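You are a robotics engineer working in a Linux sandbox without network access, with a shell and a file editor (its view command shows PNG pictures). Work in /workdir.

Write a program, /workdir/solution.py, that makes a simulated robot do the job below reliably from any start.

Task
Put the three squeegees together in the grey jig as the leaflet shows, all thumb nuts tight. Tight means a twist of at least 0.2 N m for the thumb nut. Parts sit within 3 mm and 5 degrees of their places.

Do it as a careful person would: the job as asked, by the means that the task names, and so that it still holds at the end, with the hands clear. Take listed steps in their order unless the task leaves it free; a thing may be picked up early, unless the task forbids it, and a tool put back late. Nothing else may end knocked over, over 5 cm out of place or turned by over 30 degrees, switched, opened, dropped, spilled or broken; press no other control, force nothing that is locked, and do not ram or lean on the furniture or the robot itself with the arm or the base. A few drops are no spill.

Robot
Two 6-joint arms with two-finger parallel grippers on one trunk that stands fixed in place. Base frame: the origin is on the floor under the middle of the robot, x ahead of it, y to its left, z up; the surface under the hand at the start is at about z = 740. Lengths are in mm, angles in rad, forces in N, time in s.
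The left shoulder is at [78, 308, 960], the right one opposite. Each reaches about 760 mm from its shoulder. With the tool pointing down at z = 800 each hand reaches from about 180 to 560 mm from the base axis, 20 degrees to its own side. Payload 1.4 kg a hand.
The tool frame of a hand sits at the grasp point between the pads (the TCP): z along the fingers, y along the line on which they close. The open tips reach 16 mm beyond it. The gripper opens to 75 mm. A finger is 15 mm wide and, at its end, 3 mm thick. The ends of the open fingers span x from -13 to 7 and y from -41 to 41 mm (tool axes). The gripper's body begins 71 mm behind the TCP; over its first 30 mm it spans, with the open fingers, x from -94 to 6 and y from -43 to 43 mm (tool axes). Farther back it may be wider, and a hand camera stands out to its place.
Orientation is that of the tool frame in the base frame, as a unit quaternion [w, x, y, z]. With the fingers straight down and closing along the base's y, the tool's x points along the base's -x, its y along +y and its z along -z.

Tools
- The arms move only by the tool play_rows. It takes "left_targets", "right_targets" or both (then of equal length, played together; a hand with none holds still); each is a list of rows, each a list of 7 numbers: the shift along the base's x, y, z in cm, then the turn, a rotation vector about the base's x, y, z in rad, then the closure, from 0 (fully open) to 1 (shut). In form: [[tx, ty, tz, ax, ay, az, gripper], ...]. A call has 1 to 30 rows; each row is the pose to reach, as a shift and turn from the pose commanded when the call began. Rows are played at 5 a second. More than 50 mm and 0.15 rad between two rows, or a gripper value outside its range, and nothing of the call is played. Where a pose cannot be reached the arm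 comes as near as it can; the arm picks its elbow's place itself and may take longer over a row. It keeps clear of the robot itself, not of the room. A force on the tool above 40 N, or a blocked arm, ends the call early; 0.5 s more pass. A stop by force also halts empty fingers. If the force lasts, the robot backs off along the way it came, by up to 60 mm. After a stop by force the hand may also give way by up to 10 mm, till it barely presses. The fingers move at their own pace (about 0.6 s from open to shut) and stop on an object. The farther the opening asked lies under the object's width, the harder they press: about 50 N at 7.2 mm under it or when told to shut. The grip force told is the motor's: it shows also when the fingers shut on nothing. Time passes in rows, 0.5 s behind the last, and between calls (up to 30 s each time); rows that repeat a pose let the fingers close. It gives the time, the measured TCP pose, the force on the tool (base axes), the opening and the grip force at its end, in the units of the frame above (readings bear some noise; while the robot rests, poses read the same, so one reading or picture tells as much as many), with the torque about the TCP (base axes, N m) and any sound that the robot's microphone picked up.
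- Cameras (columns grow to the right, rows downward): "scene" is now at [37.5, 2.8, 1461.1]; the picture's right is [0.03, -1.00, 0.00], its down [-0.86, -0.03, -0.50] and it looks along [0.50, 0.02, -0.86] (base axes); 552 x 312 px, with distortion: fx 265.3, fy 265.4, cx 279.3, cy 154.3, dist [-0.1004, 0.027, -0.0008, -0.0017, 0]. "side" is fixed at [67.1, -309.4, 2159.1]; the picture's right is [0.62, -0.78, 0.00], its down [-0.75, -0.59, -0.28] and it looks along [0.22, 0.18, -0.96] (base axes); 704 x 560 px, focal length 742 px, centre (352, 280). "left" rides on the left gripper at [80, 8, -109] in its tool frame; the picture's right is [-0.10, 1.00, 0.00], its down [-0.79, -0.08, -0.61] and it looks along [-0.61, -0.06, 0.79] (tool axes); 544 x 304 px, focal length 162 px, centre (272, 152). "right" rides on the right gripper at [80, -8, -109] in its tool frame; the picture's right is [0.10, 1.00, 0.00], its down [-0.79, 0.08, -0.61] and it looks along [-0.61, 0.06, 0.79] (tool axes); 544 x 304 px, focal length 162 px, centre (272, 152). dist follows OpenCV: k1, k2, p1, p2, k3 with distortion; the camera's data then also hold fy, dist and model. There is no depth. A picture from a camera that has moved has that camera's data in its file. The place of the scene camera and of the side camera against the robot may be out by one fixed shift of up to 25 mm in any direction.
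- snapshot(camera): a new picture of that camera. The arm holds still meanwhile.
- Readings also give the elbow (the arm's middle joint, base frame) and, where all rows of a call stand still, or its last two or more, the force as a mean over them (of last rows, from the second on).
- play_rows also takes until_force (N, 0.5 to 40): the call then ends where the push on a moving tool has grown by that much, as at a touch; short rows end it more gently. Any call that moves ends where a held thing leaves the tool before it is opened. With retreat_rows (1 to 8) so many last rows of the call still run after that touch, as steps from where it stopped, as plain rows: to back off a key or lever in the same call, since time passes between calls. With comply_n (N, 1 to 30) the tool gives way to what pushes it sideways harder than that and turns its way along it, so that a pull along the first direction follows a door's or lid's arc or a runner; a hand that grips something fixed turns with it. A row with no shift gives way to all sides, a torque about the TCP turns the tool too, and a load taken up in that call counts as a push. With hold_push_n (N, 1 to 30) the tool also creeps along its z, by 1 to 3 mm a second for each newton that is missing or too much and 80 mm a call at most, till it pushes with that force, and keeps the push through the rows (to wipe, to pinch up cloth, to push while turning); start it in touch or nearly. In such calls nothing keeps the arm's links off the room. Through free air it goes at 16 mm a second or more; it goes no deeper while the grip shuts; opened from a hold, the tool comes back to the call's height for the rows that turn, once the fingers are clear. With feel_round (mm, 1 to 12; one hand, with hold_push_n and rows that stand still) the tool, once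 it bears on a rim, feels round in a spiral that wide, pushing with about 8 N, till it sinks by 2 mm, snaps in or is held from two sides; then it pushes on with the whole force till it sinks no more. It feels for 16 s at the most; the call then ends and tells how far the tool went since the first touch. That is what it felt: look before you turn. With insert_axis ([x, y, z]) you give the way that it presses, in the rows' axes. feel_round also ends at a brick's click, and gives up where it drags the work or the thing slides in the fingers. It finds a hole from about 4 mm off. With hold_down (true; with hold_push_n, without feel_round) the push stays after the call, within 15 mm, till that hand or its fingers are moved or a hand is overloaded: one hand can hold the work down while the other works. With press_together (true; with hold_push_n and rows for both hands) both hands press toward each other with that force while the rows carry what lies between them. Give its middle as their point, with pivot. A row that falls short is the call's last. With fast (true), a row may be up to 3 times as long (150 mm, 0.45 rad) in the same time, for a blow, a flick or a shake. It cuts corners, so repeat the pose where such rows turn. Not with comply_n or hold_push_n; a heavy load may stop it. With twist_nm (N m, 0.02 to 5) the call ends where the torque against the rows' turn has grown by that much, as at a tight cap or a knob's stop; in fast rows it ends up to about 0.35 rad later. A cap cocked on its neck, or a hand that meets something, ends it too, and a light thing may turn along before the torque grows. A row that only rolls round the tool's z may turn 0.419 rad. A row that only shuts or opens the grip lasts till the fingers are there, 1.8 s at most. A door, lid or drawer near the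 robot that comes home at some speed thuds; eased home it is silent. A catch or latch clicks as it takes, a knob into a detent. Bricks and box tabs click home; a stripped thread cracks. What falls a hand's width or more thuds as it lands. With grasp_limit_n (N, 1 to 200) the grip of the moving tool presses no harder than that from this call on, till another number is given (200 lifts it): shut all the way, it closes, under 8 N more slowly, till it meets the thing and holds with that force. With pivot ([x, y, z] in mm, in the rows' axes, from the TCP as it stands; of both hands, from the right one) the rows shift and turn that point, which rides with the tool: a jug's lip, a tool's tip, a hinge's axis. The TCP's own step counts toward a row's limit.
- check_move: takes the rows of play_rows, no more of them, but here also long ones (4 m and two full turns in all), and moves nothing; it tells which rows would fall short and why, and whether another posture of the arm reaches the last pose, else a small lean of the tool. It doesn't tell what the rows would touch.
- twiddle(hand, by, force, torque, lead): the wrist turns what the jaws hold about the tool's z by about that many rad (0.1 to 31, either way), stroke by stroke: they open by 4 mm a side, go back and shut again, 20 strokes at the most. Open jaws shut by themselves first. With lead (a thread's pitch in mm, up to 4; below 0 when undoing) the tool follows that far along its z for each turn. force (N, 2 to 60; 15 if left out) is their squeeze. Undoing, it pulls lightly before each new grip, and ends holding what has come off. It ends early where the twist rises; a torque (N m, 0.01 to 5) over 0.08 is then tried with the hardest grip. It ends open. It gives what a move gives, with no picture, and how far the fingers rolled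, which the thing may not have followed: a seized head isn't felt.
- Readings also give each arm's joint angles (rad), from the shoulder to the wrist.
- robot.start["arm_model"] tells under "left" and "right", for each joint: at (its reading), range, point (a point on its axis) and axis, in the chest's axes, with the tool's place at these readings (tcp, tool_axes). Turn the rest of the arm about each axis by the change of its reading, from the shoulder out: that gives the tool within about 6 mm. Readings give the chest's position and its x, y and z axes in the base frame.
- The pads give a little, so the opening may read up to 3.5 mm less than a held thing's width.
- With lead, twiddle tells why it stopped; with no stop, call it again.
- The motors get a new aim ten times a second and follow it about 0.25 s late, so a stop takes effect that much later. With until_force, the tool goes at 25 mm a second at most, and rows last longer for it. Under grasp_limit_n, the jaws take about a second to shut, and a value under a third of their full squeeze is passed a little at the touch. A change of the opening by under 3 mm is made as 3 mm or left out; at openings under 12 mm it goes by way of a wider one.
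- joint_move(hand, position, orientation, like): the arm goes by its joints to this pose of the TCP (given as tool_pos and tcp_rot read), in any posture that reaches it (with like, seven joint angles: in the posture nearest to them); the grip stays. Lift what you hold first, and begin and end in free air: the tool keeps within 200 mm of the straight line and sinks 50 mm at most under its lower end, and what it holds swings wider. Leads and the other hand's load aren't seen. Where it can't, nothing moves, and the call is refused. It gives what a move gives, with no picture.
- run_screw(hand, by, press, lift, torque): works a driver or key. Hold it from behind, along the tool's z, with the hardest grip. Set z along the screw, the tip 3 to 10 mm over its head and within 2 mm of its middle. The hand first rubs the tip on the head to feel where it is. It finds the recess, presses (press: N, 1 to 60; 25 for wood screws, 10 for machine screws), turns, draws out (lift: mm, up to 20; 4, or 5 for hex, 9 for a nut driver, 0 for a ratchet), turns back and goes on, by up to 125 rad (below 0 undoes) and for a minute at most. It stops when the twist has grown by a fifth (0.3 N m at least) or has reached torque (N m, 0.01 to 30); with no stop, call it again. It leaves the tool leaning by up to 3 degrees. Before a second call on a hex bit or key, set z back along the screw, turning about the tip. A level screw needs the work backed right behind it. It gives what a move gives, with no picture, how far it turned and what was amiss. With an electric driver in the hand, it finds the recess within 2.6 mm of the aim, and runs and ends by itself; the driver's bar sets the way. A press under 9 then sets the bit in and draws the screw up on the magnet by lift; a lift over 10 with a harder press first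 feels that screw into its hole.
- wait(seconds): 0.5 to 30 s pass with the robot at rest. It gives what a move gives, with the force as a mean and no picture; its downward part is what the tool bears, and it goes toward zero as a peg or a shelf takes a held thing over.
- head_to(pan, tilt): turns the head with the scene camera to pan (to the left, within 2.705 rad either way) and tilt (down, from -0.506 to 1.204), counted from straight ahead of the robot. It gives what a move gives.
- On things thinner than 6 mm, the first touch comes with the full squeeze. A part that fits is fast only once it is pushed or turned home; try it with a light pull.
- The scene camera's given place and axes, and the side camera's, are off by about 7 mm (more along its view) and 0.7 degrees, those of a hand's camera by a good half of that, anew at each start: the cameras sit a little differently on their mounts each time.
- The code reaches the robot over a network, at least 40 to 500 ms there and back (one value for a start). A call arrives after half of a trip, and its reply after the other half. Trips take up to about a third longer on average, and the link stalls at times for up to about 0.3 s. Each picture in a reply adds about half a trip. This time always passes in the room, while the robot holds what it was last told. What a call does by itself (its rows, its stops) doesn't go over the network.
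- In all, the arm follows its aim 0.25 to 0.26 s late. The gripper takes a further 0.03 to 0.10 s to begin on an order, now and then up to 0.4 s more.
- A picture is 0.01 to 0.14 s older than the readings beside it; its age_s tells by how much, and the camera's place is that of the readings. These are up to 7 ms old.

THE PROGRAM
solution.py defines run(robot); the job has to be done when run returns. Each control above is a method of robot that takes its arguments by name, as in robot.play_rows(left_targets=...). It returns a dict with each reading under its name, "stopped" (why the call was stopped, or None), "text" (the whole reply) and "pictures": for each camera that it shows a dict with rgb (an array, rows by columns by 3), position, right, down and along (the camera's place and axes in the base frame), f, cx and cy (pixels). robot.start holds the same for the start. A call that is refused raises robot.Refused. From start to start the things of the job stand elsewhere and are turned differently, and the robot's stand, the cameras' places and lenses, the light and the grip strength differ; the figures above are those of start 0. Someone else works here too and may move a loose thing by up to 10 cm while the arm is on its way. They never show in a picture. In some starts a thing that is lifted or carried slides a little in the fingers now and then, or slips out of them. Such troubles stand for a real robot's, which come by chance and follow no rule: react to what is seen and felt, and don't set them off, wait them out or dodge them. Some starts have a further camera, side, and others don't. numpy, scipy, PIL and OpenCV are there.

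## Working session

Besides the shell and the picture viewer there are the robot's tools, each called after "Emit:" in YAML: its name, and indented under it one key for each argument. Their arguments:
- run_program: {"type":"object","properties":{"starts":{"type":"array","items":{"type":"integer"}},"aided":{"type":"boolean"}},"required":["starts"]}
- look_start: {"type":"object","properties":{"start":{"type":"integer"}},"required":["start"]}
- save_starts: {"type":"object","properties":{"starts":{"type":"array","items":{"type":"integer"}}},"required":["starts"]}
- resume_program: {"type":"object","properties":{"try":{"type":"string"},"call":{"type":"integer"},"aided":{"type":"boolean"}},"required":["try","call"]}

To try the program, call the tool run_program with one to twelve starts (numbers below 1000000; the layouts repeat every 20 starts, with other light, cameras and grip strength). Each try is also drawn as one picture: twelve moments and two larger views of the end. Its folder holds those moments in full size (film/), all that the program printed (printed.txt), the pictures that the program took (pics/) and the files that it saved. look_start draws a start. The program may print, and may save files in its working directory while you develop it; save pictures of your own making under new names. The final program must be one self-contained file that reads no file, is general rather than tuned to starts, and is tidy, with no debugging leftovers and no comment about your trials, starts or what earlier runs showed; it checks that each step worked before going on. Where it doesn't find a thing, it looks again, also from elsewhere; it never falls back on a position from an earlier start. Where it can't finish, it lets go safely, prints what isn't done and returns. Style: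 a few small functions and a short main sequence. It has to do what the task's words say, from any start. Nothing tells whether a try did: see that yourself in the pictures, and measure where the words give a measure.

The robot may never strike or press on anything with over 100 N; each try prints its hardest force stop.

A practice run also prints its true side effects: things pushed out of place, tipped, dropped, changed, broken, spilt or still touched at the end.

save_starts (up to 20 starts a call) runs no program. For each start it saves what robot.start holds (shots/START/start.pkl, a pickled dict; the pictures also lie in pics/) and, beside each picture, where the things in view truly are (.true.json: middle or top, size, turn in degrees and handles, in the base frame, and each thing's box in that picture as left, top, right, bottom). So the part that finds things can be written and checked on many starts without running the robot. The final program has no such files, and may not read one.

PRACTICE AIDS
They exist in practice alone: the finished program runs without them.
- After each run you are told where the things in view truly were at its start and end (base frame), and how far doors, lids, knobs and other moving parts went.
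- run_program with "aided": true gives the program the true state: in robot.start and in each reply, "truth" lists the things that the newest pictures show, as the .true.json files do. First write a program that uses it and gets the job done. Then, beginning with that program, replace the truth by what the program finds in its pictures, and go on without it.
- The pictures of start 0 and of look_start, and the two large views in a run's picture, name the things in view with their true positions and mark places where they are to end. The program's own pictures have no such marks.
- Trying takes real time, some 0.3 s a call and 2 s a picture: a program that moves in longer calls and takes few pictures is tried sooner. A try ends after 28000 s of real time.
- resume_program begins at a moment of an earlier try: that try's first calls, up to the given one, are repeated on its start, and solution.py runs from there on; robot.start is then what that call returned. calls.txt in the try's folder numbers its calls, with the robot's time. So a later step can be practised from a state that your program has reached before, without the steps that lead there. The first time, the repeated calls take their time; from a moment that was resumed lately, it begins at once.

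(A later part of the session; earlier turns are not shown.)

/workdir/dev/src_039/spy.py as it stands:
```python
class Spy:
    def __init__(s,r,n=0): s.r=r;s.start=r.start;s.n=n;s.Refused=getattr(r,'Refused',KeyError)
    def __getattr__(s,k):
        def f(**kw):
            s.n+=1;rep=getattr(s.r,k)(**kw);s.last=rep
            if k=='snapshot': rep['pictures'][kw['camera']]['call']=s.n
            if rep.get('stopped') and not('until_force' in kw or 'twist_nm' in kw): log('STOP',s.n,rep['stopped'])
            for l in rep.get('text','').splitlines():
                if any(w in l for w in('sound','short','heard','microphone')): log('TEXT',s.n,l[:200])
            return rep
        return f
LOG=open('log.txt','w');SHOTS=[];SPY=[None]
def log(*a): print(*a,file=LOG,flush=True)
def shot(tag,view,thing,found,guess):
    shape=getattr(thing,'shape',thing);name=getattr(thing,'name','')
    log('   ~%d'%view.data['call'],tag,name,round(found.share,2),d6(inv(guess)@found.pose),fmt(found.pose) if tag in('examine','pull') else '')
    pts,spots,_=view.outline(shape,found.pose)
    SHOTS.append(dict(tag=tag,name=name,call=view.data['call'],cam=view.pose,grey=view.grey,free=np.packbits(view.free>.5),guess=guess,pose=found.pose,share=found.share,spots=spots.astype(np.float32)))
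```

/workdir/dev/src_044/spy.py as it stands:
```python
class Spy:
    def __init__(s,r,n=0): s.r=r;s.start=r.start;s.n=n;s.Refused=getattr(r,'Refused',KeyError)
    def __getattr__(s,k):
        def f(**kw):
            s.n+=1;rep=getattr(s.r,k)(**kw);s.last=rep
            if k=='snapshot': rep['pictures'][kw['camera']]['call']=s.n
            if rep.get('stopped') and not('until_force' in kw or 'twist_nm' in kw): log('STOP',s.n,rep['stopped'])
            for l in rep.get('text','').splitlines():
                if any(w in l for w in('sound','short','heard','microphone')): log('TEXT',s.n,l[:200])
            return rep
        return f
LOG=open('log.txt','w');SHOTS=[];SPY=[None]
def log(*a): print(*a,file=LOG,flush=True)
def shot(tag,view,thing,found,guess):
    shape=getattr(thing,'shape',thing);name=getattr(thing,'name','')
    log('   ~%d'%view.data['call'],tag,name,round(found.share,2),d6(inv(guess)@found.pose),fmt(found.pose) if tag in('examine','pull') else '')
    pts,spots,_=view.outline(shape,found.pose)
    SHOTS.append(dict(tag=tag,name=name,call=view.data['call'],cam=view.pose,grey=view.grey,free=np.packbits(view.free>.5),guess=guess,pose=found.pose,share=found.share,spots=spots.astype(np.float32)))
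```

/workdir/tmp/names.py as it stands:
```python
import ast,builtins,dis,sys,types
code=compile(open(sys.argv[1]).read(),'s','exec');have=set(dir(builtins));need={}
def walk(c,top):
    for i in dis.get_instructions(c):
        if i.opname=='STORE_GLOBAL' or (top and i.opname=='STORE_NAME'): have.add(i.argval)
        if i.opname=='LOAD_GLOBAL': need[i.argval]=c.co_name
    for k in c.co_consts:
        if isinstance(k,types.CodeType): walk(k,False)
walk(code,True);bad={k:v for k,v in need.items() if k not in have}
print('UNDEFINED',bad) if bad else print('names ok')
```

```bash
cd /workdir && python3 tmp/sh.py 046_start517 198 222 242 266 k=1.5 c=4 r=150 && cp tmp/m.png tmp/m1.png && python3 tmp/sh.py 046_start512 495 497 502 504 k=3 c=4 r=75 && python3 -c "
import cv2,numpy as np
I=[cv2.imread('/workdir/tmp/%s.png'%n) for n in('m1','m')];W=max(i.shape[1] for i in I)
cv2.imwrite('/workdir/tmp/m.png',np.vstack([cv2.copyMakeBorder(i,0,0,0,W-i.shape[1],0) for i in I]))"; awk '/~266 pick/{f=1} f' runs/046_start517/log.txt | sed -n 5,22p | cut -c1-200
```

```text
4
4
== place long handle t 420.7
jig (380.2 -6.6 740.0 y-93.4 t0.0 0.0) 0.87
  beyond 4.5
  spotted (674.0 322.0 749.0 y114.0 t0.0 0.0)
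   ~278 examine long handle 0.74 [2.5 -7.2 1.9 | 4.9 -2.2 2.6] (679.5 327.2 750.9 y116.5 t4.9 -2.3)
 plan long handle left 0 (691.1 332.3 779.9 y116.7 t-25.0 -0.0) (608.0 291.3 750.9 y116.5 t4.9 -2.3) (619.7 296.4 779.9 y116.7 t-25.0 -0.0) 2.62
   ~284 pick long handle 0.88 [0.2 3.6 -1.9 | -0.1 -0.8 1.1] 
   settled 1 [-0.64  0.38 -0.96]
   ~286 pick long handle 0.78 [0.9 1.0 0.4 | 0.3 -0.4 -0.0] 
  lowered [1.1 2.2 -1.4 | -0.1 -0.2 -0.0] [ 1.9 -0.2 -0.6] False
  drag [0. 0. 0.] [-0.95  0.71 -2.41] [ 1.5 -0.2  1.3] [ 0.56 -0.43  1.45]
  drag [-6.5  -3.27  0.  ] [-0.24  0.51 -0.15] [2.7 0.7 0.7] [ 0.76 -0.73  1.53]
  drag [-13.    -6.53   0.  ] [2.27 0.51 0.32] [-0.3  1.2  1.8] [-0.55 -1.03  1.32]
  drag [-19.49  -9.8    0.  ] [1.28 0.1  1.65] [2.5 1.  1.5] [-1.28 -1.06  0.31]
  drag [-25.99 -13.07   0.  ] [3.31 0.75 1.87] [2.  0.7 1.3] [-3.24 -1.49 -0.8 ]
  drag [-32.49 -16.34   0.  ] [2.42 1.24 2.1 ] [2.3 0.8 1.2] [-4.74 -2.21 -2.  ]
  drag [-38.99 -19.6    0.  ] [2.74 1.72 1.42] [-0.1  0.2  2.1] [-6.41 -3.18 -2.77]
  drag [-45.48 -22.87   0.  ] [1.86 0.61 1.64] [1.3 1.1 3.4] [-7.49 -3.48 -3.74]
```

View /workdir/tmp/m.png

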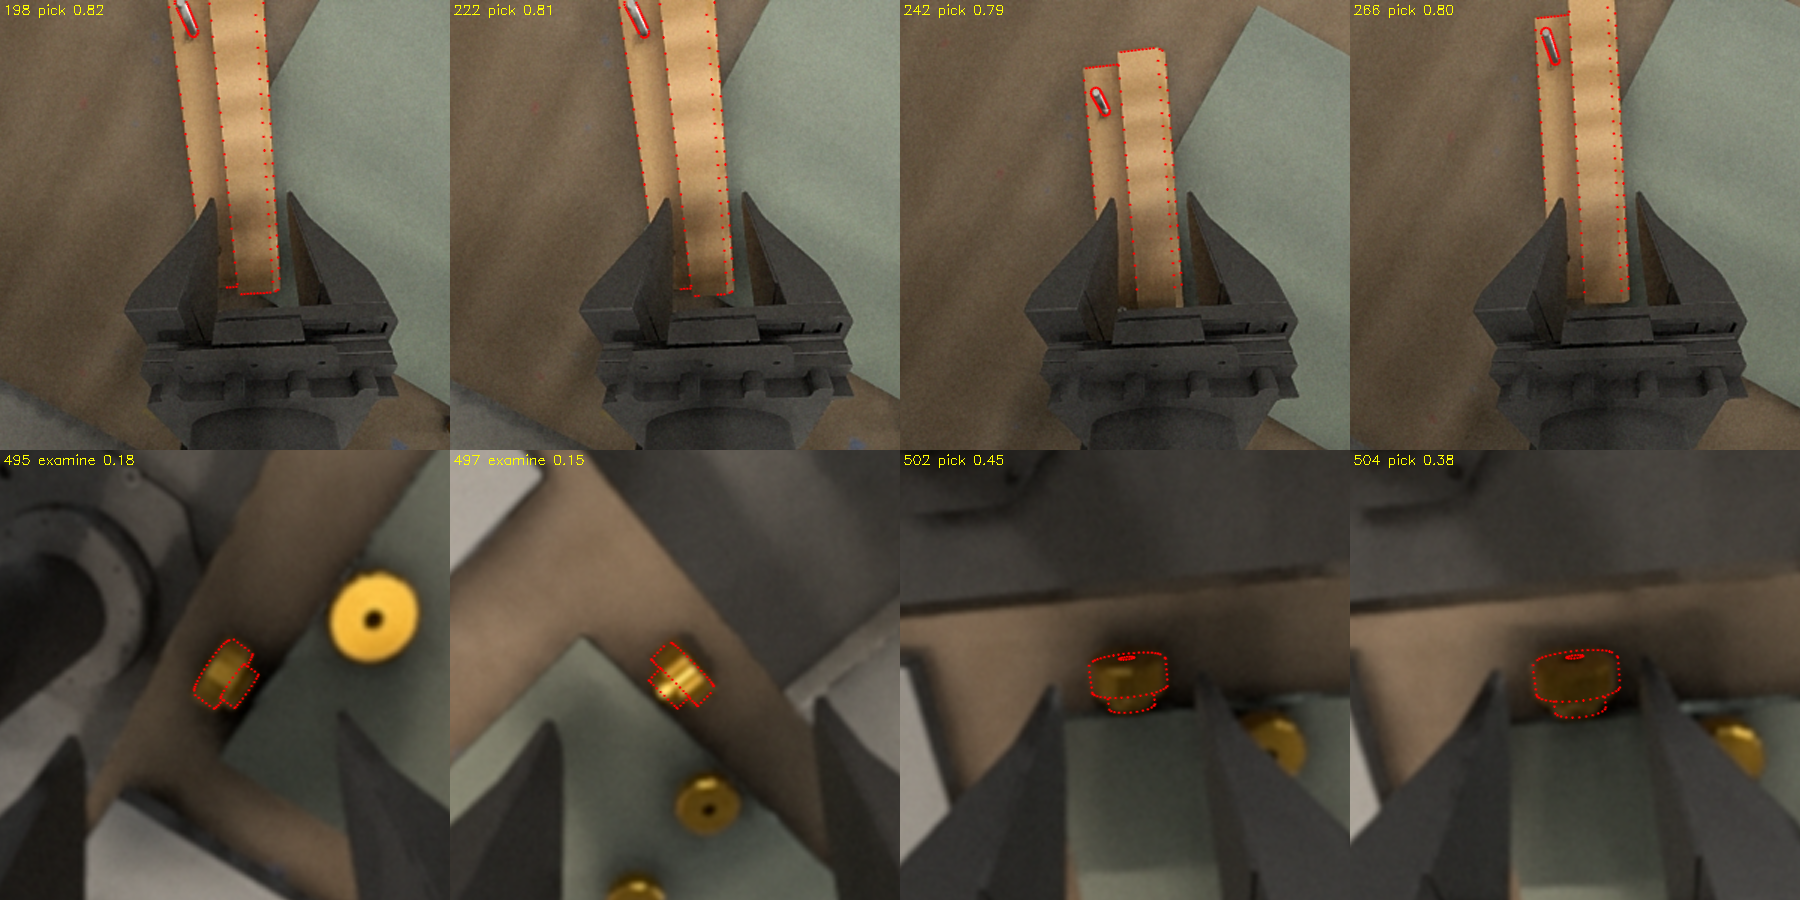

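```bash
cd /workdir; ls src; wc -l src/*; cat build.sh dev.sh
```

```text
a_core.py
b_cal.py
c_parts.py
d_bench.py
dbg.py
e_steps.py
f_main.py
load.py
spy.py
x_blk.py
x_body.py
x_collect.py
x_dev.py
x_look.py
x_nutviews.py
x_res.py
  483 src/a_core.py
  116 src/b_cal.py
  206 src/c_parts.py
  152 src/d_bench.py
   27 src/dbg.py
  400 src/e_steps.py
   12 src/f_main.py
    2 src/load.py
   18 src/spy.py
   11 src/x_blk.py
   18 src/x_body.py
   21 src/x_collect.py
   23 src/x_dev.py
   24 src/x_look.py
   10 src/x_nutviews.py
   17 src/x_res.py
 1540 total
#!/bin/bash
# the final file
cd /workdir; cat src/[a-f]_*.py | grep -v '#D$' > solution.py; python3 tmp/names.py solution.py
#!/bin/bash
cd /workdir; (cat src/[a-e]_*.py src/dbg.py src/spy.py; echo 'RESUME=None;SKIP=();STOP=99;TRIES=14;EXTRA=0'; echo "$2"; cat src/x_$1.py) > solution.py; python3 tmp/names.py solution.py
```

```bash
cd /workdir; cat src/a_core.py src/b_cal.py
```

```text
"""Puts three squeegees together in the jig: handles, rubbers, clamp bars, thumb nuts. Lengths in mm, angles in rad."""
from contextlib import suppress
from copy import copy
from dataclasses import dataclass, replace
from itertools import product

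import cv2
import numpy as np
from numpy.linalg import inv, norm
from scipy.optimize import least_squares
from scipy.spatial.transform import Rotation

DEG = np.pi / 180
UP = np.array([0, 0, 1.])
TABLE, MAT, RAILS = 740, 749, 757           # heights in the room
TIP = 16                                    # the fingertips reach so far beyond the TCP


class Trouble(Exception):
    """A step did not work."""


# ---------------------------------------------------------------- rigid poses

def rigid(shift=(0, 0, 0), turn=(0, 0, 0)):
    shift, turn = (np.array(part, float) for part in np.broadcast_arrays(shift, turn))
    pose = np.zeros(shift.shape[:-1] + (4, 4))
    pose[..., :3, :3] = Rotation.from_rotvec(turn.reshape(-1, 3)).as_matrix().reshape(pose[..., :3, :3].shape)
    pose[..., :3, 3], pose[..., 3, 3] = shift, 1
    return pose


def at(x=0, y=0, z=0, yaw=0):
    return rigid(np.stack(np.broadcast_arrays(x, y, z), -1), np.multiply.outer(yaw, UP))


def raised(pose, height):
    return at(z=height) @ pose


def from_six(numbers):
    return rigid(numbers[..., :3], numbers[..., 3:])


def six(pose):
    """A pose as its shift and its rotation vector."""
    turn = Rotation.from_matrix(pose[..., :3, :3].reshape(-1, 3, 3)).as_rotvec()
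    return np.concatenate([pose[..., :3, 3], turn.reshape(pose.shape[:-2] + (3,))], -1)


def apply(pose, points):
    shift = pose[:3, 3] if pose.ndim == 2 else pose[..., None, :3, 3]
    return np.asarray(points) @ np.swapaxes(pose[..., :3, :3], -1, -2) + shift


def heading(vector):
    return np.arctan2(vector[..., 1], vector[..., 0])


def yaw_of(pose):
    return heading(pose[..., 0])


def tilt_of(pose):
    return np.arccos(np.clip(pose[..., 2, 2], -1, 1))


def unit(vector):
    return vector / (norm(vector, axis=-1, keepdims=True) + 1e-9)


def grid(*axes):
    return np.stack(np.meshgrid(*axes, indexing='ij'), -1).reshape(-1, len(axes))


DOWN = rigid(turn=(0, np.pi, 0))
NUDGES = np.vstack([np.zeros(6), np.eye(6) * 1e-4])


# ---------------------------------------------------------------- shapes

class Shape:
    """Points on a thing's edges, and its convex solids. An edge point is a place, a direction and the normals of
    the two faces that meet there; faint ones only show where they are part of the outline."""

    def __init__(self):
        self.edges, self.faint, self.solids = np.zeros((0, 4, 3)), np.zeros(0, bool), []

    def mark(self, rows, faint=False):
        self.edges = np.concatenate([self.edges, np.reshape(rows, (-1, 4, 3))])
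        self.faint = np.concatenate([self.faint, np.broadcast_to(faint, len(rows))])
        return self

    def line(self, a, b, face1, face2, gap=2.5, faint=False):
        a, b = np.array(a, float), np.array(b, float)
        places = np.linspace(a, b, min(int(norm(b - a) / gap), 24) + 2)[1:-1]
        return self.mark([[place, unit(b - a), face1, face2] for place in places], faint)

    def prism(self, profile, x0, x1, gap=2.5, faint=False):
        """A counter-clockwise (y, z) profile drawn out along x."""
        profile = np.array(profile, float)
        ahead = np.roll(profile, -1, 0)
        normals = unit(np.cross(np.c_[np.zeros(len(profile)), ahead - profile], [1, 0, 0]))
        for k, (a, b) in enumerate(zip(profile, ahead)):
            self.line([x0, *a], [x1, *a], normals[k - 1], normals[k], gap, faint)
            self.line([x0, *a], [x0, *b], normals[k], [-1, 0, 0], gap, faint)
            self.line([x1, *a], [x1, *b], normals[k], [1, 0, 0], gap, faint)
        sides = np.c_[normals, -(normals[:, 1:] * profile).sum(1)]
        self.solids.append(np.r_[sides, [[-1, 0, 0, x0], [1, 0, 0, -x1]]])
        return self

    def slab(self, half_x, half_y, height, gap=2.5):
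        return self.prism([(-half_y, 0), (half_y, 0), (half_y, height), (-half_y, height)], -half_x, half_x, gap)

    def circle(self, centre, radius, count=16):
        return self.mark([[centre + radius * out, np.cross(UP, out), UP, -out] for out in spokes(count)])

    def lathe(self, profile, count):
        """A convex (radius, z) profile, from below, turned about z."""
        profile = np.array([(0, profile[0][1]), *profile, (0, profile[-1][1])], float)
        slopes, planes = unit(np.diff(profile, axis=0)), []
        for out in spokes(count):
            side, axes = np.cross(UP, out), np.array([out, UP])
            corners, faces = profile @ axes, slopes[:, ::-1] * [1, -1] @ axes
            planes += [[*face, -face @ corner] for face, corner in zip(faces, corners)]
            self.mark([[corner, side, *pair] for corner, *pair in zip(corners[1:], faces, faces[1:])], True)
            for a, b, face in zip(corners[1:], corners[2:-1], faces[1:]):
                self.line(a, b, face - side * np.pi / count, face + side * np.pi / count, 1.8, True)
        self.solids.append(np.array(planes))
        return self

    def add(self, other, pose=np.eye(4)):
        self.solids = self.solids + [planes @ inv(pose) for planes in other.solids]
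        moved = other.edges @ pose[:3, :3].T
        moved[:, 0] += pose[:3, 3]
        return self.mark(moved, other.faint)

    def points(self, pose):
        return apply(pose, self.edges[:, 0])

    def hides(self, eye, points):
        hidden = np.zeros(len(points), bool)
        for planes in self.solids:
            start, slope = planes @ [*eye, 1] + .15, (points - eye) @ planes[:, :3].T + 1e-9
            cut = -start / slope
            hidden |= np.where(slope < 0, cut, 0).max(1) < np.where(slope > 0, cut, 1).min(1)
        return hidden


def spokes(count):
    return at(yaw=np.arange(count) * 2 * np.pi / count)[:, :3, 0]


# In the frames of the jig and its parts, x runs along the squeegees, y to their backs and z up from the underside.
LENGTHS, SLOT_Y, STUD_X, STUD_Y, STUD_TOP = (100, 150, 200), (-90, 5, 100), (30, 50, 70), -15, 34
PLATE, SLOT_HALF = 16, 28.5


def jig_shape():
    jig = Shape().slab(129.2, 149.35, PLATE, 5)
    top = jig.edges[:, 0, 2] == PLATE
    jig.edges, jig.faint = jig.edges[top], jig.faint[top]
    wall = Shape().prism([(0, 0), (8, 0), (8, 8), (2, 8), (0, 6.3)], -28, 0, 2.6, True)
    for length, y in zip(LENGTHS, SLOT_Y):
        for quarter in range(4):
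            along, across = (length / 2 + .5, SLOT_HALF)[::1 - 2 * (quarter % 2)]
            for end in (along + 8, 20 - along):
                jig.add(wall, at(0, y, PLATE, quarter * np.pi / 2) @ at(end, across))
    return jig


def handle_shape(size):
    half, ridge = LENGTHS[size] / 2, [(28, 0), (28, 15), (23, 20), (-2, 20)]
    handle = Shape().prism([(-28, 0), *ridge, (-2, 8), (-28, 8)], -half, half)
    handle.solids = Shape().slab(half, 28, 8).prism([(-2, 0), *ridge], -half, half).solids
    stud = Shape().lathe([(3, 8), (3, STUD_TOP - .6), (2.4, STUD_TOP)], 16)
    return handle.add(stud, at(-STUD_X[size], STUD_Y)).add(stud, at(STUD_X[size], STUD_Y))


def strip_shape(size, width, thickness, hole_y):
    strip = Shape().slab(LENGTHS[size] / 2, width / 2, thickness)
    for x in (-STUD_X[size], STUD_X[size]):
        strip.circle((x, hole_y, thickness), 3.3)
    return strip


def nut_shape():
    """A little smaller than it is, as its colour shows it."""
    return Shape().lathe([(7.4, .5), (7.4, 6.5)], 24).lathe([(12, 6.5), (12, 14.7), (11, 15.7)], 40).circle(UP * 16, 2.3)


FINGER_BACK = [(5.74, 3, 14), (5.95, 4.52, 5), (5.24, 7.2, -8), (6.55, 11.18, -22), (6.13, 17.69, -36)]
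FINGER_PAD = [(-5.24, 0, 15), (-18.3, 0, 0), (-30.96, 0, -20)]


def finger_shape(opening):
    fingers = Shape()
    for side in (-1, 1):
        for chain in (FINGER_BACK, FINGER_PAD, [(5, 0, 16.8), (5, 3, 16.8)], [(4.5, 0, 15.35), (-5.5, 0, 15.35)]):
            points = (np.array(chain) + [0, opening / 2, 0]) * [1, side, 1]
                fingers.line(a, b, [1, 0, -1], [-1, 0, 1], 2)
    return fingers


# ---------------------------------------------------------------- pictures

def sample(image, spots):
    if not spots.size:
        return np.zeros(spots.shape[:-1] + image.shape[2:])
    return cv2.remap(image, spots.astype(np.float32), None, cv2.INTER_LINEAR)


class View:
    """A picture with its camera's pose in the room, and the colour in which that camera shows the jig's grey."""

    def __init__(self, picture, pose=None, grey=None):
        self.data, self.rgb, self.grey = picture, picture['rgb'].astype(np.float32), grey
        self.light = cv2.GaussianBlur((self.rgb / 255) ** 2.2, (0, 0), .6)
        self.free = np.ones(self.rgb.shape[:2], np.float32)
        axes = np.transpose([picture['right'], picture['down'], picture['along']])
        self.pose = rigid(picture['position'], Rotation.from_matrix(axes).as_rotvec()) if pose is None else pose

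    def pixels(self, points):
        """Where points of the room lie in the picture."""
        data, local = self.data, (points - self.pose[:3, 3]) @ self.pose[:3, :3]
        x, y = (local[..., k] / np.maximum(local[..., 2], 1) for k in (0, 1))
        if 'dist' in data:
            k1, k2, p1, p2, k3 = data['dist']
            r = np.minimum(x * x + y * y, 3)
            gain = 1 + k1 * r + k2 * r ** 2 + k3 * r ** 3
            x, y = x * gain + 2 * p1 * x * y + p2 * (r + 2 * x * x), y * gain + p1 * (r + 2 * y * y) + 2 * p2 * x * y
        return np.stack([data['f'] * x + data['cx'] - .5, data.get('fy', data['f']) * y + data['cy'] - .5], -1)

    def cover(self, points):
        """Leave out the part of the picture that these points span."""
        hull = cv2.convexHull(np.round(self.pixels(points)).astype(np.int32))
        cv2.fillConvexPoly(self.free, hull, 0)
        cv2.polylines(self.free, [hull], True, 0, 5)

    def outline(self, shape, pose):
        """The shape's edge points that show at this pose, with their pixels and their normals in the picture."""
        points, along, face1, face2 = shape.edges.transpose(1, 0, 2)
        eye, spots = apply(inv(pose), self.pose[:3, 3]), self.pixels(apply(pose, points))
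        front1, front2 = (((eye - points) * face).sum(1) > 0 for face in (face1, face2))
        clear = sample(self.free, spots[None])[0] > .99
        shown = np.flatnonzero(np.where(shape.faint, front1 ^ front2, front1 | front2) & clear)
        shown = shown[~shape.hides(eye, points[shown])]
        tangent = unit(self.pixels(apply(pose, points[shown] + .1 * along[shown])) - spots[shown])
        return points[shown], spots[shown], tangent[:, ::-1] * [1, -1]

    def edges_near(self, spots, normals, reach):
        """The strongest edge within reach of each spot, along its normal: its pixel and a weight."""
        steps = np.arange(-reach - 1, reach + 1.01, .5)
        line = spots[:, None] + normals[:, None] * steps[:, None]
        colour = sum(sample(self.light, line + k * normals[:, None, ::-1] * [1, -1]) for k in (-1, 0, 1)) / 3
        slope = norm(colour[:, 2:] - colour[:, :-2], axis=2)
        contrast = 116 * slope[:, 1:-1] / (colour[:, 2:-2].mean(2) + .01) ** .55
        before, here, after, steps = slope[:, :-2], slope[:, 1:-1], slope[:, 2:], steps[2:-2]
        score = np.where((here >= before) & (here > after), contrast, 0) * np.exp(-.5 * (steps / reach) ** 2)
        best = np.arange(len(spots)), score.argmax(1)
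        fine = np.clip((before - after)[best] / np.minimum((before - 2 * here + after)[best], -1e-6) / 4, -.5, .5)
        weight = np.clip((contrast[best] - 4) / 20, 0, 1) * (score[best] > 0)
        return spots + normals * (steps[best[1]] + fine)[:, None], weight


@dataclass
class Fit:
    pose: np.ndarray
    information: np.ndarray
    points: np.ndarray                      # the shape's edge points that show, and whether the picture has an edge there
    met: np.ndarray

    @property
    def share(self):
        return self.met.sum() / max(len(self.met), 1)


def fit(view, shape, guess, spread, reach):
    """Lay the shape on the picture's edges, from a guess that may be off by the spread and by reach pixels."""
    change, prior = np.zeros(6), np.diag(np.array(spread, float) ** -2)
    for reach in np.geomspace(reach, 1.5, 6):
        points, spots, normals = view.outline(shape, guess @ from_six(change))
        if len(points) < 12:
            return Fit(guess, prior, points, np.zeros(len(points), bool))
        edges, weight = view.edges_near(spots, normals, reach)
        for _ in range(3):
            miss = ((view.pixels(apply(guess @ from_six(change + NUDGES), points)) - edges) * normals).sum(-1)
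            slope, trust = (miss[1:] - miss[0]) * 1e4, 4 * weight / (1 + (4 * miss[0] / reach) ** 2)
            information = (slope * trust) @ slope.T + prior
            change -= np.linalg.solve(information, (slope * trust) @ miss[0] + prior @ change)
    return Fit(guess @ from_six(change), information, points, (abs(miss[0]) < .7) & (weight > .2))


def best_fit(view, shape, guesses, spread, reach):
    return max((fit(view, shape, guess, spread, reach) for guess in guesses), key=lambda found: found.share)


def likeliest(view, shape, poses, count):
    """Of many similar poses, a few distinct ones at which the shape lies best on the picture's edges."""
    points, _, normals = view.outline(shape, poses[len(poses) // 2])
    some = slice(None, None, len(points) // 120 + 1)
    soft, spots = cv2.GaussianBlur(np.log(view.rgb + 12), (0, 0), 1.3), view.pixels(apply(poses, points[some]))
    slopes = [sample(cv2.Sobel(soft, -1, 1 - k, k) * view.free[..., None], spots) for k in (0, 1)]
    scores = np.minimum(abs(slopes[0] * normals[some, :1] + slopes[1] * normals[some, 1:]).max(2), .7).sum(1)
    for _ in range(count):
        best = scores.argmax()
        yield poses[best]
        scores[norm(spots - spots[best], axis=2).sum(1) < 4 * spots.shape[1]] = 0


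NEARBY = rigid(grid(np.arange(-21, 22, 3), np.arange(-21, 22, 3), (-7, 0, 7)))


def locate(view, shape, guess, spread, shifts=NEARBY, enough=.6):
    """The shape's fit at the guess or, if the picture doesn't bear that out well enough, at one of the shifts."""
    found = fit(view, shape, guess, spread, 5)
    if found.share < enough:
        found = best_fit(view, shape, [found.pose, *likeliest(view, shape, guess @ shifts, 3)], spread, 4)
    return found


# ---------------------------------------------------------------- arms

# An arm's errors: of its base (6), its joints (6) and its camera (6), and the shift that stretching adds (3).
ERROR_SPREAD = np.r_[25, 25, 6, .015, .015, .01, .015, .015, .02, [.06] * 3, 2.3, 2.3, 4.7, [.006] * 3, 10, 10, 3]

# A hand with its wrist, its camera and that one's view, as balls; the front, half width and top of the beam that bears the arms.
HAND = np.array([(x, side * y, z) for side in (-1, 1) for x, y, z in (
    (-7, 10, 0), (-18, 25, -33), (-9, 29, -55), (-79, 28, -60), (-70, 35, -130), (-44, 0, -240), (85, 4, -122), (38, 0, -70))])
< truncated lines 331-340 >
... its camera has shown."""

    def __init__(self, robot, side):
        self.robot, self.side, self.name, self.reply, self.closure = robot, side, f'{side} arm', robot.start, 0.
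        model, chest = robot.start['arm_model'][side], np.array(robot.start['chest position'])
        self.used = [k for k, (low, high) in enumerate(model['range']) if low < high]
        self.zero, self.range, points, axes = (
            np.array(model[key])[self.used] for key in ('at', 'range', 'point', 'axis'))
        self.points, self.axes = points + chest, unit(axes)
        self.range[2, 0] = .4                                   # keep the elbow bent
        self.rest = rigid(model['tcp'] + chest, Rotation.from_matrix(np.transpose(model['tool_axes'])).as_rotvec())
        self.mount = inv(self.rest) @ View(robot.start['pictures'][side]).pose
        self.errors, self.grey, self.wall, self.aim = np.zeros(len(ERROR_SPREAD)), None, np.inf, self.angles()

    @property
    def base(self):
        return self.points[0, :2] + self.errors[:2]

    def read(self, name):
        return np.array(self.reply[f'{self.side}_{name}'], float)

    def chain(self, angles):
        """The tool's pose as the motors reckon it."""
        turns = rigid(turn=self.axes * (angles - self.zero)[..., None])
        turns[..., :3, 3] = self.points - (turns[..., :3, :3] @ self.points[..., None])[..., 0]
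        pose = self.rest
        for k in range(5, -1, -1):
            pose = turns[..., k, :, :] @ pose
        return pose

    def angles(self):
        """The joint angles, refined by the finer reading of the tool's place."""
        angles = self.read('joint angles')[self.used]
        places = self.chain(angles + NUDGES)[:, :3, 3]
        return angles + np.linalg.pinv((places[1:] - places[0]).T * 1e4) @ (self.read('tool_pos') - places[0])

    def tool(self, angles=None, errors=None):
        angles, errors = self.angles() if angles is None else angles, self.errors if errors is None else errors
        shoulder = rigid(self.points[1])
        pose = shoulder @ from_six(errors[:6]) @ inv(shoulder) @ self.chain(angles + errors[6:12])
        pose[..., :3, 3] += stretch(angles)[..., None] * errors[18:]
        return pose

    def lens(self, errors=None):
        """The camera's pose in the tool's frame."""
        return self.mount @ from_six((self.errors if errors is None else errors)[12:18])

    def clearance(self, angles):
        """How far the hand keeps from the beam, from the arm's own column and from the wall on its left."""
        balls = apply(self.chain(angles), HAND)
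        beam = norm(np.maximum(abs(balls) - BEAM, 0), axis=-1)
        column = norm((balls - self.points[0])[..., :2], axis=-1) - COLUMN_RADIUS
        wall = self.wall - apply(self.tool(angles), HAND)[..., 1]
        return np.min([beam, column, wall], (0, -1)) - BALL_RADIUS

    def solve(self, goals):
        """Joint angles that bring the tool to the goals, and by how much each is missed or lacks clearance."""
        outward = heading((goals @ [-44, 0, -240, 1])[..., :2] - self.base)
        roll = (yaw_of(goals) - outward) % (2 * np.pi) - np.pi
        sense = self.axes[0, 2]
        angles = np.stack(np.broadcast_arrays(sense * outward, .6, 1.4, 1., 1.57, -sense * roll), -1)
        for _ in range(12):
            miss = six(inv(goals)[..., None, :, :] @ self.tool(angles[..., None, :] + NUDGES)) * np.repeat([1, 200], 3)
            slope, miss = (miss[..., 1:, :] - miss[..., :1, :]) * 1e4, miss[..., 0, :]
            change = np.linalg.solve(slope @ np.swapaxes(slope, -1, -2) + np.eye(6), slope @ miss[..., None])[..., 0]
            change /= np.maximum(1, abs(change).max(-1, keepdims=True) / .5)
            angles = np.clip(angles - change, self.range[:, 0] + .03, self.range[:, 1] - .03)
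        return angles, np.maximum(norm(miss, axis=-1), -self.clearance(angles))

    def reaches(self, goals):
        return self.solve(goals)[1] < .05

    def effort(self, tools):
        """How awkward these poses of the tool are: infinite if near the end of the arm's reach."""
        angles, miss = self.solve(np.array([tools, at(*(10 * unit(tools[:, :2, 3] - self.base)).T, 50) @ tools]))
        awkward = stretch(angles[0]) ** 2 + (tilt_of(tools @ DOWN) / .6) ** 2 + (angles[0, :, 5] / 2.3) ** 4
        return np.where(miss.max(0) < .05, awkward, np.inf)

    def within_reach(self, goal):
        """The goal, moved towards the arm's base or away from it as far as it takes, with room for wide open fingers."""
        goals = rigid(np.outer(sorted(range(-80, 240, 8), key=abs), [*unit(self.base - goal[:2, 3]), 0])) @ goal
        angles, miss = self.solve(goals)
        return goals[((miss < .05) & (self.clearance(angles) > 18)).argmax()]

    def go(self, *goals, opening=None, pace=35, rest=0, follow=.2, **limits):
        """Move through the goals, evenly in the joints, by up to pace mm a row. Tells whether a limit stopped it."""
        if opening is not None:
            self.closure = float(np.clip(1 - opening / 75, 0, 1))
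        path = [self.aim]
        for angles, miss in zip(*self.solve(np.array(goals))) if goals else ():
            if miss > 8:
                raise Trouble(f"a place is out of the {self.side} arm's reach")
            trial = self.chain(np.linspace(path[-1], angles, 9))
            moves = six(inv(trial[:-1]) @ trial[1:]) * 8
            turns = *norm(moves[:, 3:], axis=1), *abs(angles - path[-1])
            rows = max(norm(moves[:, :3], axis=1).max() / pace, max(turns) / .14)
            path += list(np.linspace(path[-1], angles, int(rows) + 2)[1:])
        poses = self.chain(np.array(path + path[-1:] * (rest if goals else max(rest, 1))))
        for first in range(0, len(poses) - 1, 20):
            start, ahead = poses[first], poses[first + 1:first + 21]
            shifts, turns = ahead[:, :3, 3] - start[:3, 3], six(ahead @ inv(start))[:, 3:]
            rows = np.c_[shifts / 10, turns, np.full(len(ahead), self.closure)]
            self.reply = self.robot.play_rows(**{f'{self.side}_targets': rows.tolist()}, **limits)
            if self.reply['stopped']:
                break
        # The aim is lost at a stop; otherwise the readings only keep it from drifting.
        self.aim = path[-1] + (self.angles() - path[-1]) * (1 if self.reply['stopped'] else follow)
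        if self.reply['stopped'] and not limits:
            raise Trouble(self.reply['stopped'])
        return bool(self.reply['stopped'])

    def settle(self, goal):
        """Go to the goal, and make up for what the joints' friction leaves missing."""
        for _ in range(3):
            self.go(goal, follow=.5)
            if norm((self.tool() - goal)[:3, 3]) < 1.3:
                break
        log('   settled', _ + 1, (self.tool() - goal)[:3, 3]) #D

    def travel(self, goal, height=832, **how):
        """Up, across at a safe height and down to the goal. What the fingers hold stays level."""
        way = self.tool(np.linspace(self.angles(), self.solve(goal)[0], 7))
        way[:, 2, 3] = np.maximum(way[:, 2, 3], height)
        upright = at(*way[:, :3, 3].T, heading(way[:, :3, 1])) @ at(yaw=-np.pi / 2) @ DOWN
        leans = six(inv(upright) @ way)
        way = np.array([self.within_reach(pose) for pose in upright @ from_six(np.linspace(leans[0], leans[-1], 7))])
        self.go(*way[self.reaches(way)], goal, **how)

    def park(self):
        aside = at(260, self.base[1] + 145 * np.sign(self.base[1]), 960) @ DOWN
        if norm(self.tool() - aside) > 50:
            self.travel(aside)

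    def look(self):
        """A picture from the hand's camera, with the gripper itself left out."""
        tool, half = self.tool(), self.read('grip_width') / 2
        view = View(self.robot.snapshot(camera=self.side)['pictures'][self.side], tool @ self.lens(), self.grey)
        tip = np.array(FINGER_BACK[:3] + FINGER_PAD + [(6, 0, 17), (6, 3, 17)])
        root = np.array(FINGER_BACK[2:] + FINGER_PAD[2:] + [(6, 0, -8), (6, 27, -54), (6, 24, -71), (-60, 0, -71)])
        for side in (-1, 1):
            for points in (tip, root):
                view.cover(apply(tool, (points + [0, half, 0]) * [1, side, 1]))
        view.cover(apply(tool, grid((6, -94), (-48, 48), (-60, -100))))
        return view


# ---------------------------------------------------------------- finding things

CELL = 2                                    # mm in a map of the table
JIG = jig_shape()
LOOSE = (30, 30, 30, .2, .2, .2)            # spreads of a pose: in any way, or for a thing that lies flat
FLAT = (20, 20, 3, .01, .01, .3)


def table_map(view, image, middle, span):
    """The image as from above, on a level through the middle: the places and their values."""
    xs, ys = (np.arange(-half, half + 1, CELL) for half in span)
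    places = grid(xs, ys, [0]).reshape(len(xs), len(ys), 3) + middle
    return places, sample(image, view.pixels(places))


def match(places, values, pattern, yaws, count=1):
    """The poses at which a map's values suit a pattern best, each with its score. The pattern lists weights, each
    with the (x, y, half x, half y) boxes over whose mean it counts."""
    size = int(max(np.hypot(abs(x) + dx, abs(y) + dy) for _, boxes in pattern for x, y, dx, dy in boxes) / CELL) + 1
    steps = np.arange(-size, size + 1) * CELL
    points, stencil = grid(steps, steps)[:, None], np.zeros((len(steps), len(steps)))
    for weight, boxes in pattern:
        boxes = np.array(boxes)
        inside = np.clip((boxes[:, 2:] - abs(points - boxes[:, :2])) / CELL + .5, 0, 1).prod(2).max(1)
        stencil += weight * inside.reshape(stencil.shape) / inside.sum()
    turns = (cv2.getRotationMatrix2D((size, size), yaw / DEG, 1) for yaw in yaws)
    stencils = (cv2.warpAffine(stencil, turn, stencil.shape) for turn in turns)
    scores = np.array([cv2.filter2D(values, -1, stencil, borderType=cv2.BORDER_CONSTANT) for stencil in stencils])
    turn, score = scores.argmax(0), scores.max(0)
    for _ in range(count):
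        cell = np.unravel_index(score.argmax(), score.shape)
        yield at(*places[cell], yaws[turn[cell]]), score[cell]
        score[norm(places - places[cell], axis=2) < 22] = -np.inf


def spot_jig(view, shape):
    """The jig's rough pose, from the pattern of its dark brackets."""
    places, grey = table_map(view, np.log(view.rgb.mean(2) + 10), (450, 0, TABLE + PLATE + 4), (330, 400))
    dark = np.minimum(cv2.morphologyEx(grey, cv2.MORPH_BLACKHAT, np.ones((11, 11))), .5)
    corners = [(u, v, length / 2, y) for length, y in zip(LENGTHS, SLOT_Y) for u in (-1, 1) for v in (-1, 1)]
    walls = [(u * (half - 5), y + v * 32.5, 14, 4) for u, v, half, y in corners]
    walls += [(u * (half + 4.5), y + v * 22.5, 4, 14) for u, v, half, y in corners]
    pose, _ = next(match(places, dark, [(1, walls), (-1, [(0, 0, 125, 145)])], np.arange(0, 360, 3) * DEG))
    return fit(view, shape, pose @ at(z=-PLATE - 4), (20, 20, .01, .001, .001, .1), 2.5)


def plate_colour(view, jig):
    spots = view.pixels(apply(jig, grid(np.arange(-120, 121, 10), np.arange(-140, 141, 10), [PLATE])))[None]
    return np.median(sample(view.rgb, spots)[sample(view.free, spots) > .99], 0)


# ---------------------------------------------------------------- calibration

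# Places to see the jig from: the arm's turn past it (degrees), reach, height, lean and its turn inwards (degrees).
CALIBRATION = ((0, 300, 950, 0, 0), (-20, 330, 880, 0, 0), (18, 330, 880, 0, 0), (5, 280, 840, 15, 0),
               (20, 400, 850, 15, -90), (15, 480, 850, 10, 0), (8, 420, 830, 0, 0), (0, 510, 840, 25, 0),
               (-12, 400, 830, 20, 90), (-15, 510, 840, 0, 0), (-28, 560, 850, 20, 0), (-40, 460, 880, 0, 0),
               (-32, 400, 870, 15, 90), (-35, 300, 860, 10, 90), (-5, 360, 830, 10, 180))


def leaning(place, yaw, lean, towards):
    """A pose of the tool: fingers down and turned by yaw, with their tips leaning towards a heading."""
    return rigid(place, lean * np.array([np.sin(towards), -np.cos(towards), 0])) @ at(yaw=yaw) @ DOWN


def jig_guesses(view, jig):
    """Poses at which the jig would lie on the picture's edges if the camera were turned some other way."""
    turns = grid(np.linspace(-13, 13, 35), np.linspace(-13, 13, 35), np.linspace(-6, 6, 9)) * DEG
    return likeliest(view, JIG, view.pose @ rigid(turn=turns) @ inv(view.pose) @ jig, 4)


def whitening(found, scatter):
    """What a miss of the found pose is multiplied by to count in standard deviations."""
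    return np.linalg.cholesky(inv(inv(found.information) + np.diag(np.square(scatter)))).T


def calibrate(arm, jig):
    """Learn the arm's errors from views of the jig and of its own fingers. Tells whether all of them agree."""
    inward, sightings, pictures, fingers = -np.sign(arm.base[1]) * DEG, [], [], []
    arm.errors = np.zeros(len(ERROR_SPREAD))

    def misses(errors):
        angles, seen, scale = map(np.array, zip(*sightings))
        of_jig = scale @ six(inv(arm.tool(angles, errors) @ arm.lens(errors) @ seen) @ jig)[..., None]
        of_fingers = [scale @ six(inv(arm.lens(errors) @ seen)) for seen, scale in fingers]
        return np.concatenate([errors / ERROR_SPREAD, of_jig.ravel(), *of_fingers])

    def adjust():
        result = least_squares(misses, arm.errors, x_scale=ERROR_SPREAD, loss='soft_l1', f_scale=2)
        arm.errors = result.x
        return np.sqrt(np.mean(result.fun ** 2))

    for number, (turn, reach, height, lean, towards) in enumerate(CALIBRATION):
        outward = heading(jig[:2, 3] - arm.base) + inward * turn
        place = at(*arm.base, height, outward) @ at(reach)
        roll = np.clip(heading(apply(inv(place), jig[:3, 3])), -1.7, 1.7)
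        arm.go(arm.within_reach(leaning(place[:3, 3], outward + roll, lean * DEG, outward + inward * towards)), opening=75)
        view = arm.look()
        pictures.append(view.rgb)
        found = best_fit(view, JIG, jig_guesses(view, jig) if len(sightings) < 4 else [jig], LOOSE, 8)
        if found.share > .7:
            arm.grey = arm.grey if sightings else plate_colour(view, found.pose)
            scatter = [.8 + 3 * stretch(arm.angles())] * 3 + [.0025] * 3
            sightings.append((arm.angles(), inv(view.pose) @ found.pose, whitening(found, scatter)))
            if adjust() > 4:
                return False
        elif number - len(sightings) > 2:
            return False
    own = View({**view.data, 'rgb': np.mean(pictures, 0)}, arm.mount)
    found = best_fit(own, finger_shape(arm.read('grip_width')), rigid(grid((-3, 3), (-3, 3), (-5, 5))),
                     (3, 3, 4, .004, .004, .004), 6)
    fingers.append((inv(arm.mount) @ found.pose, whitening(found, [.2, .2, .3] + [.003] * 3)))
    log('cal', arm.side, len(sightings), round(adjust(), 2), round(found.share, 2), arm.errors[:3], arm.errors[3:12] / DEG, arm.errors[12:15], arm.errors[18:]) #D
    return adjust() < 2.5
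```

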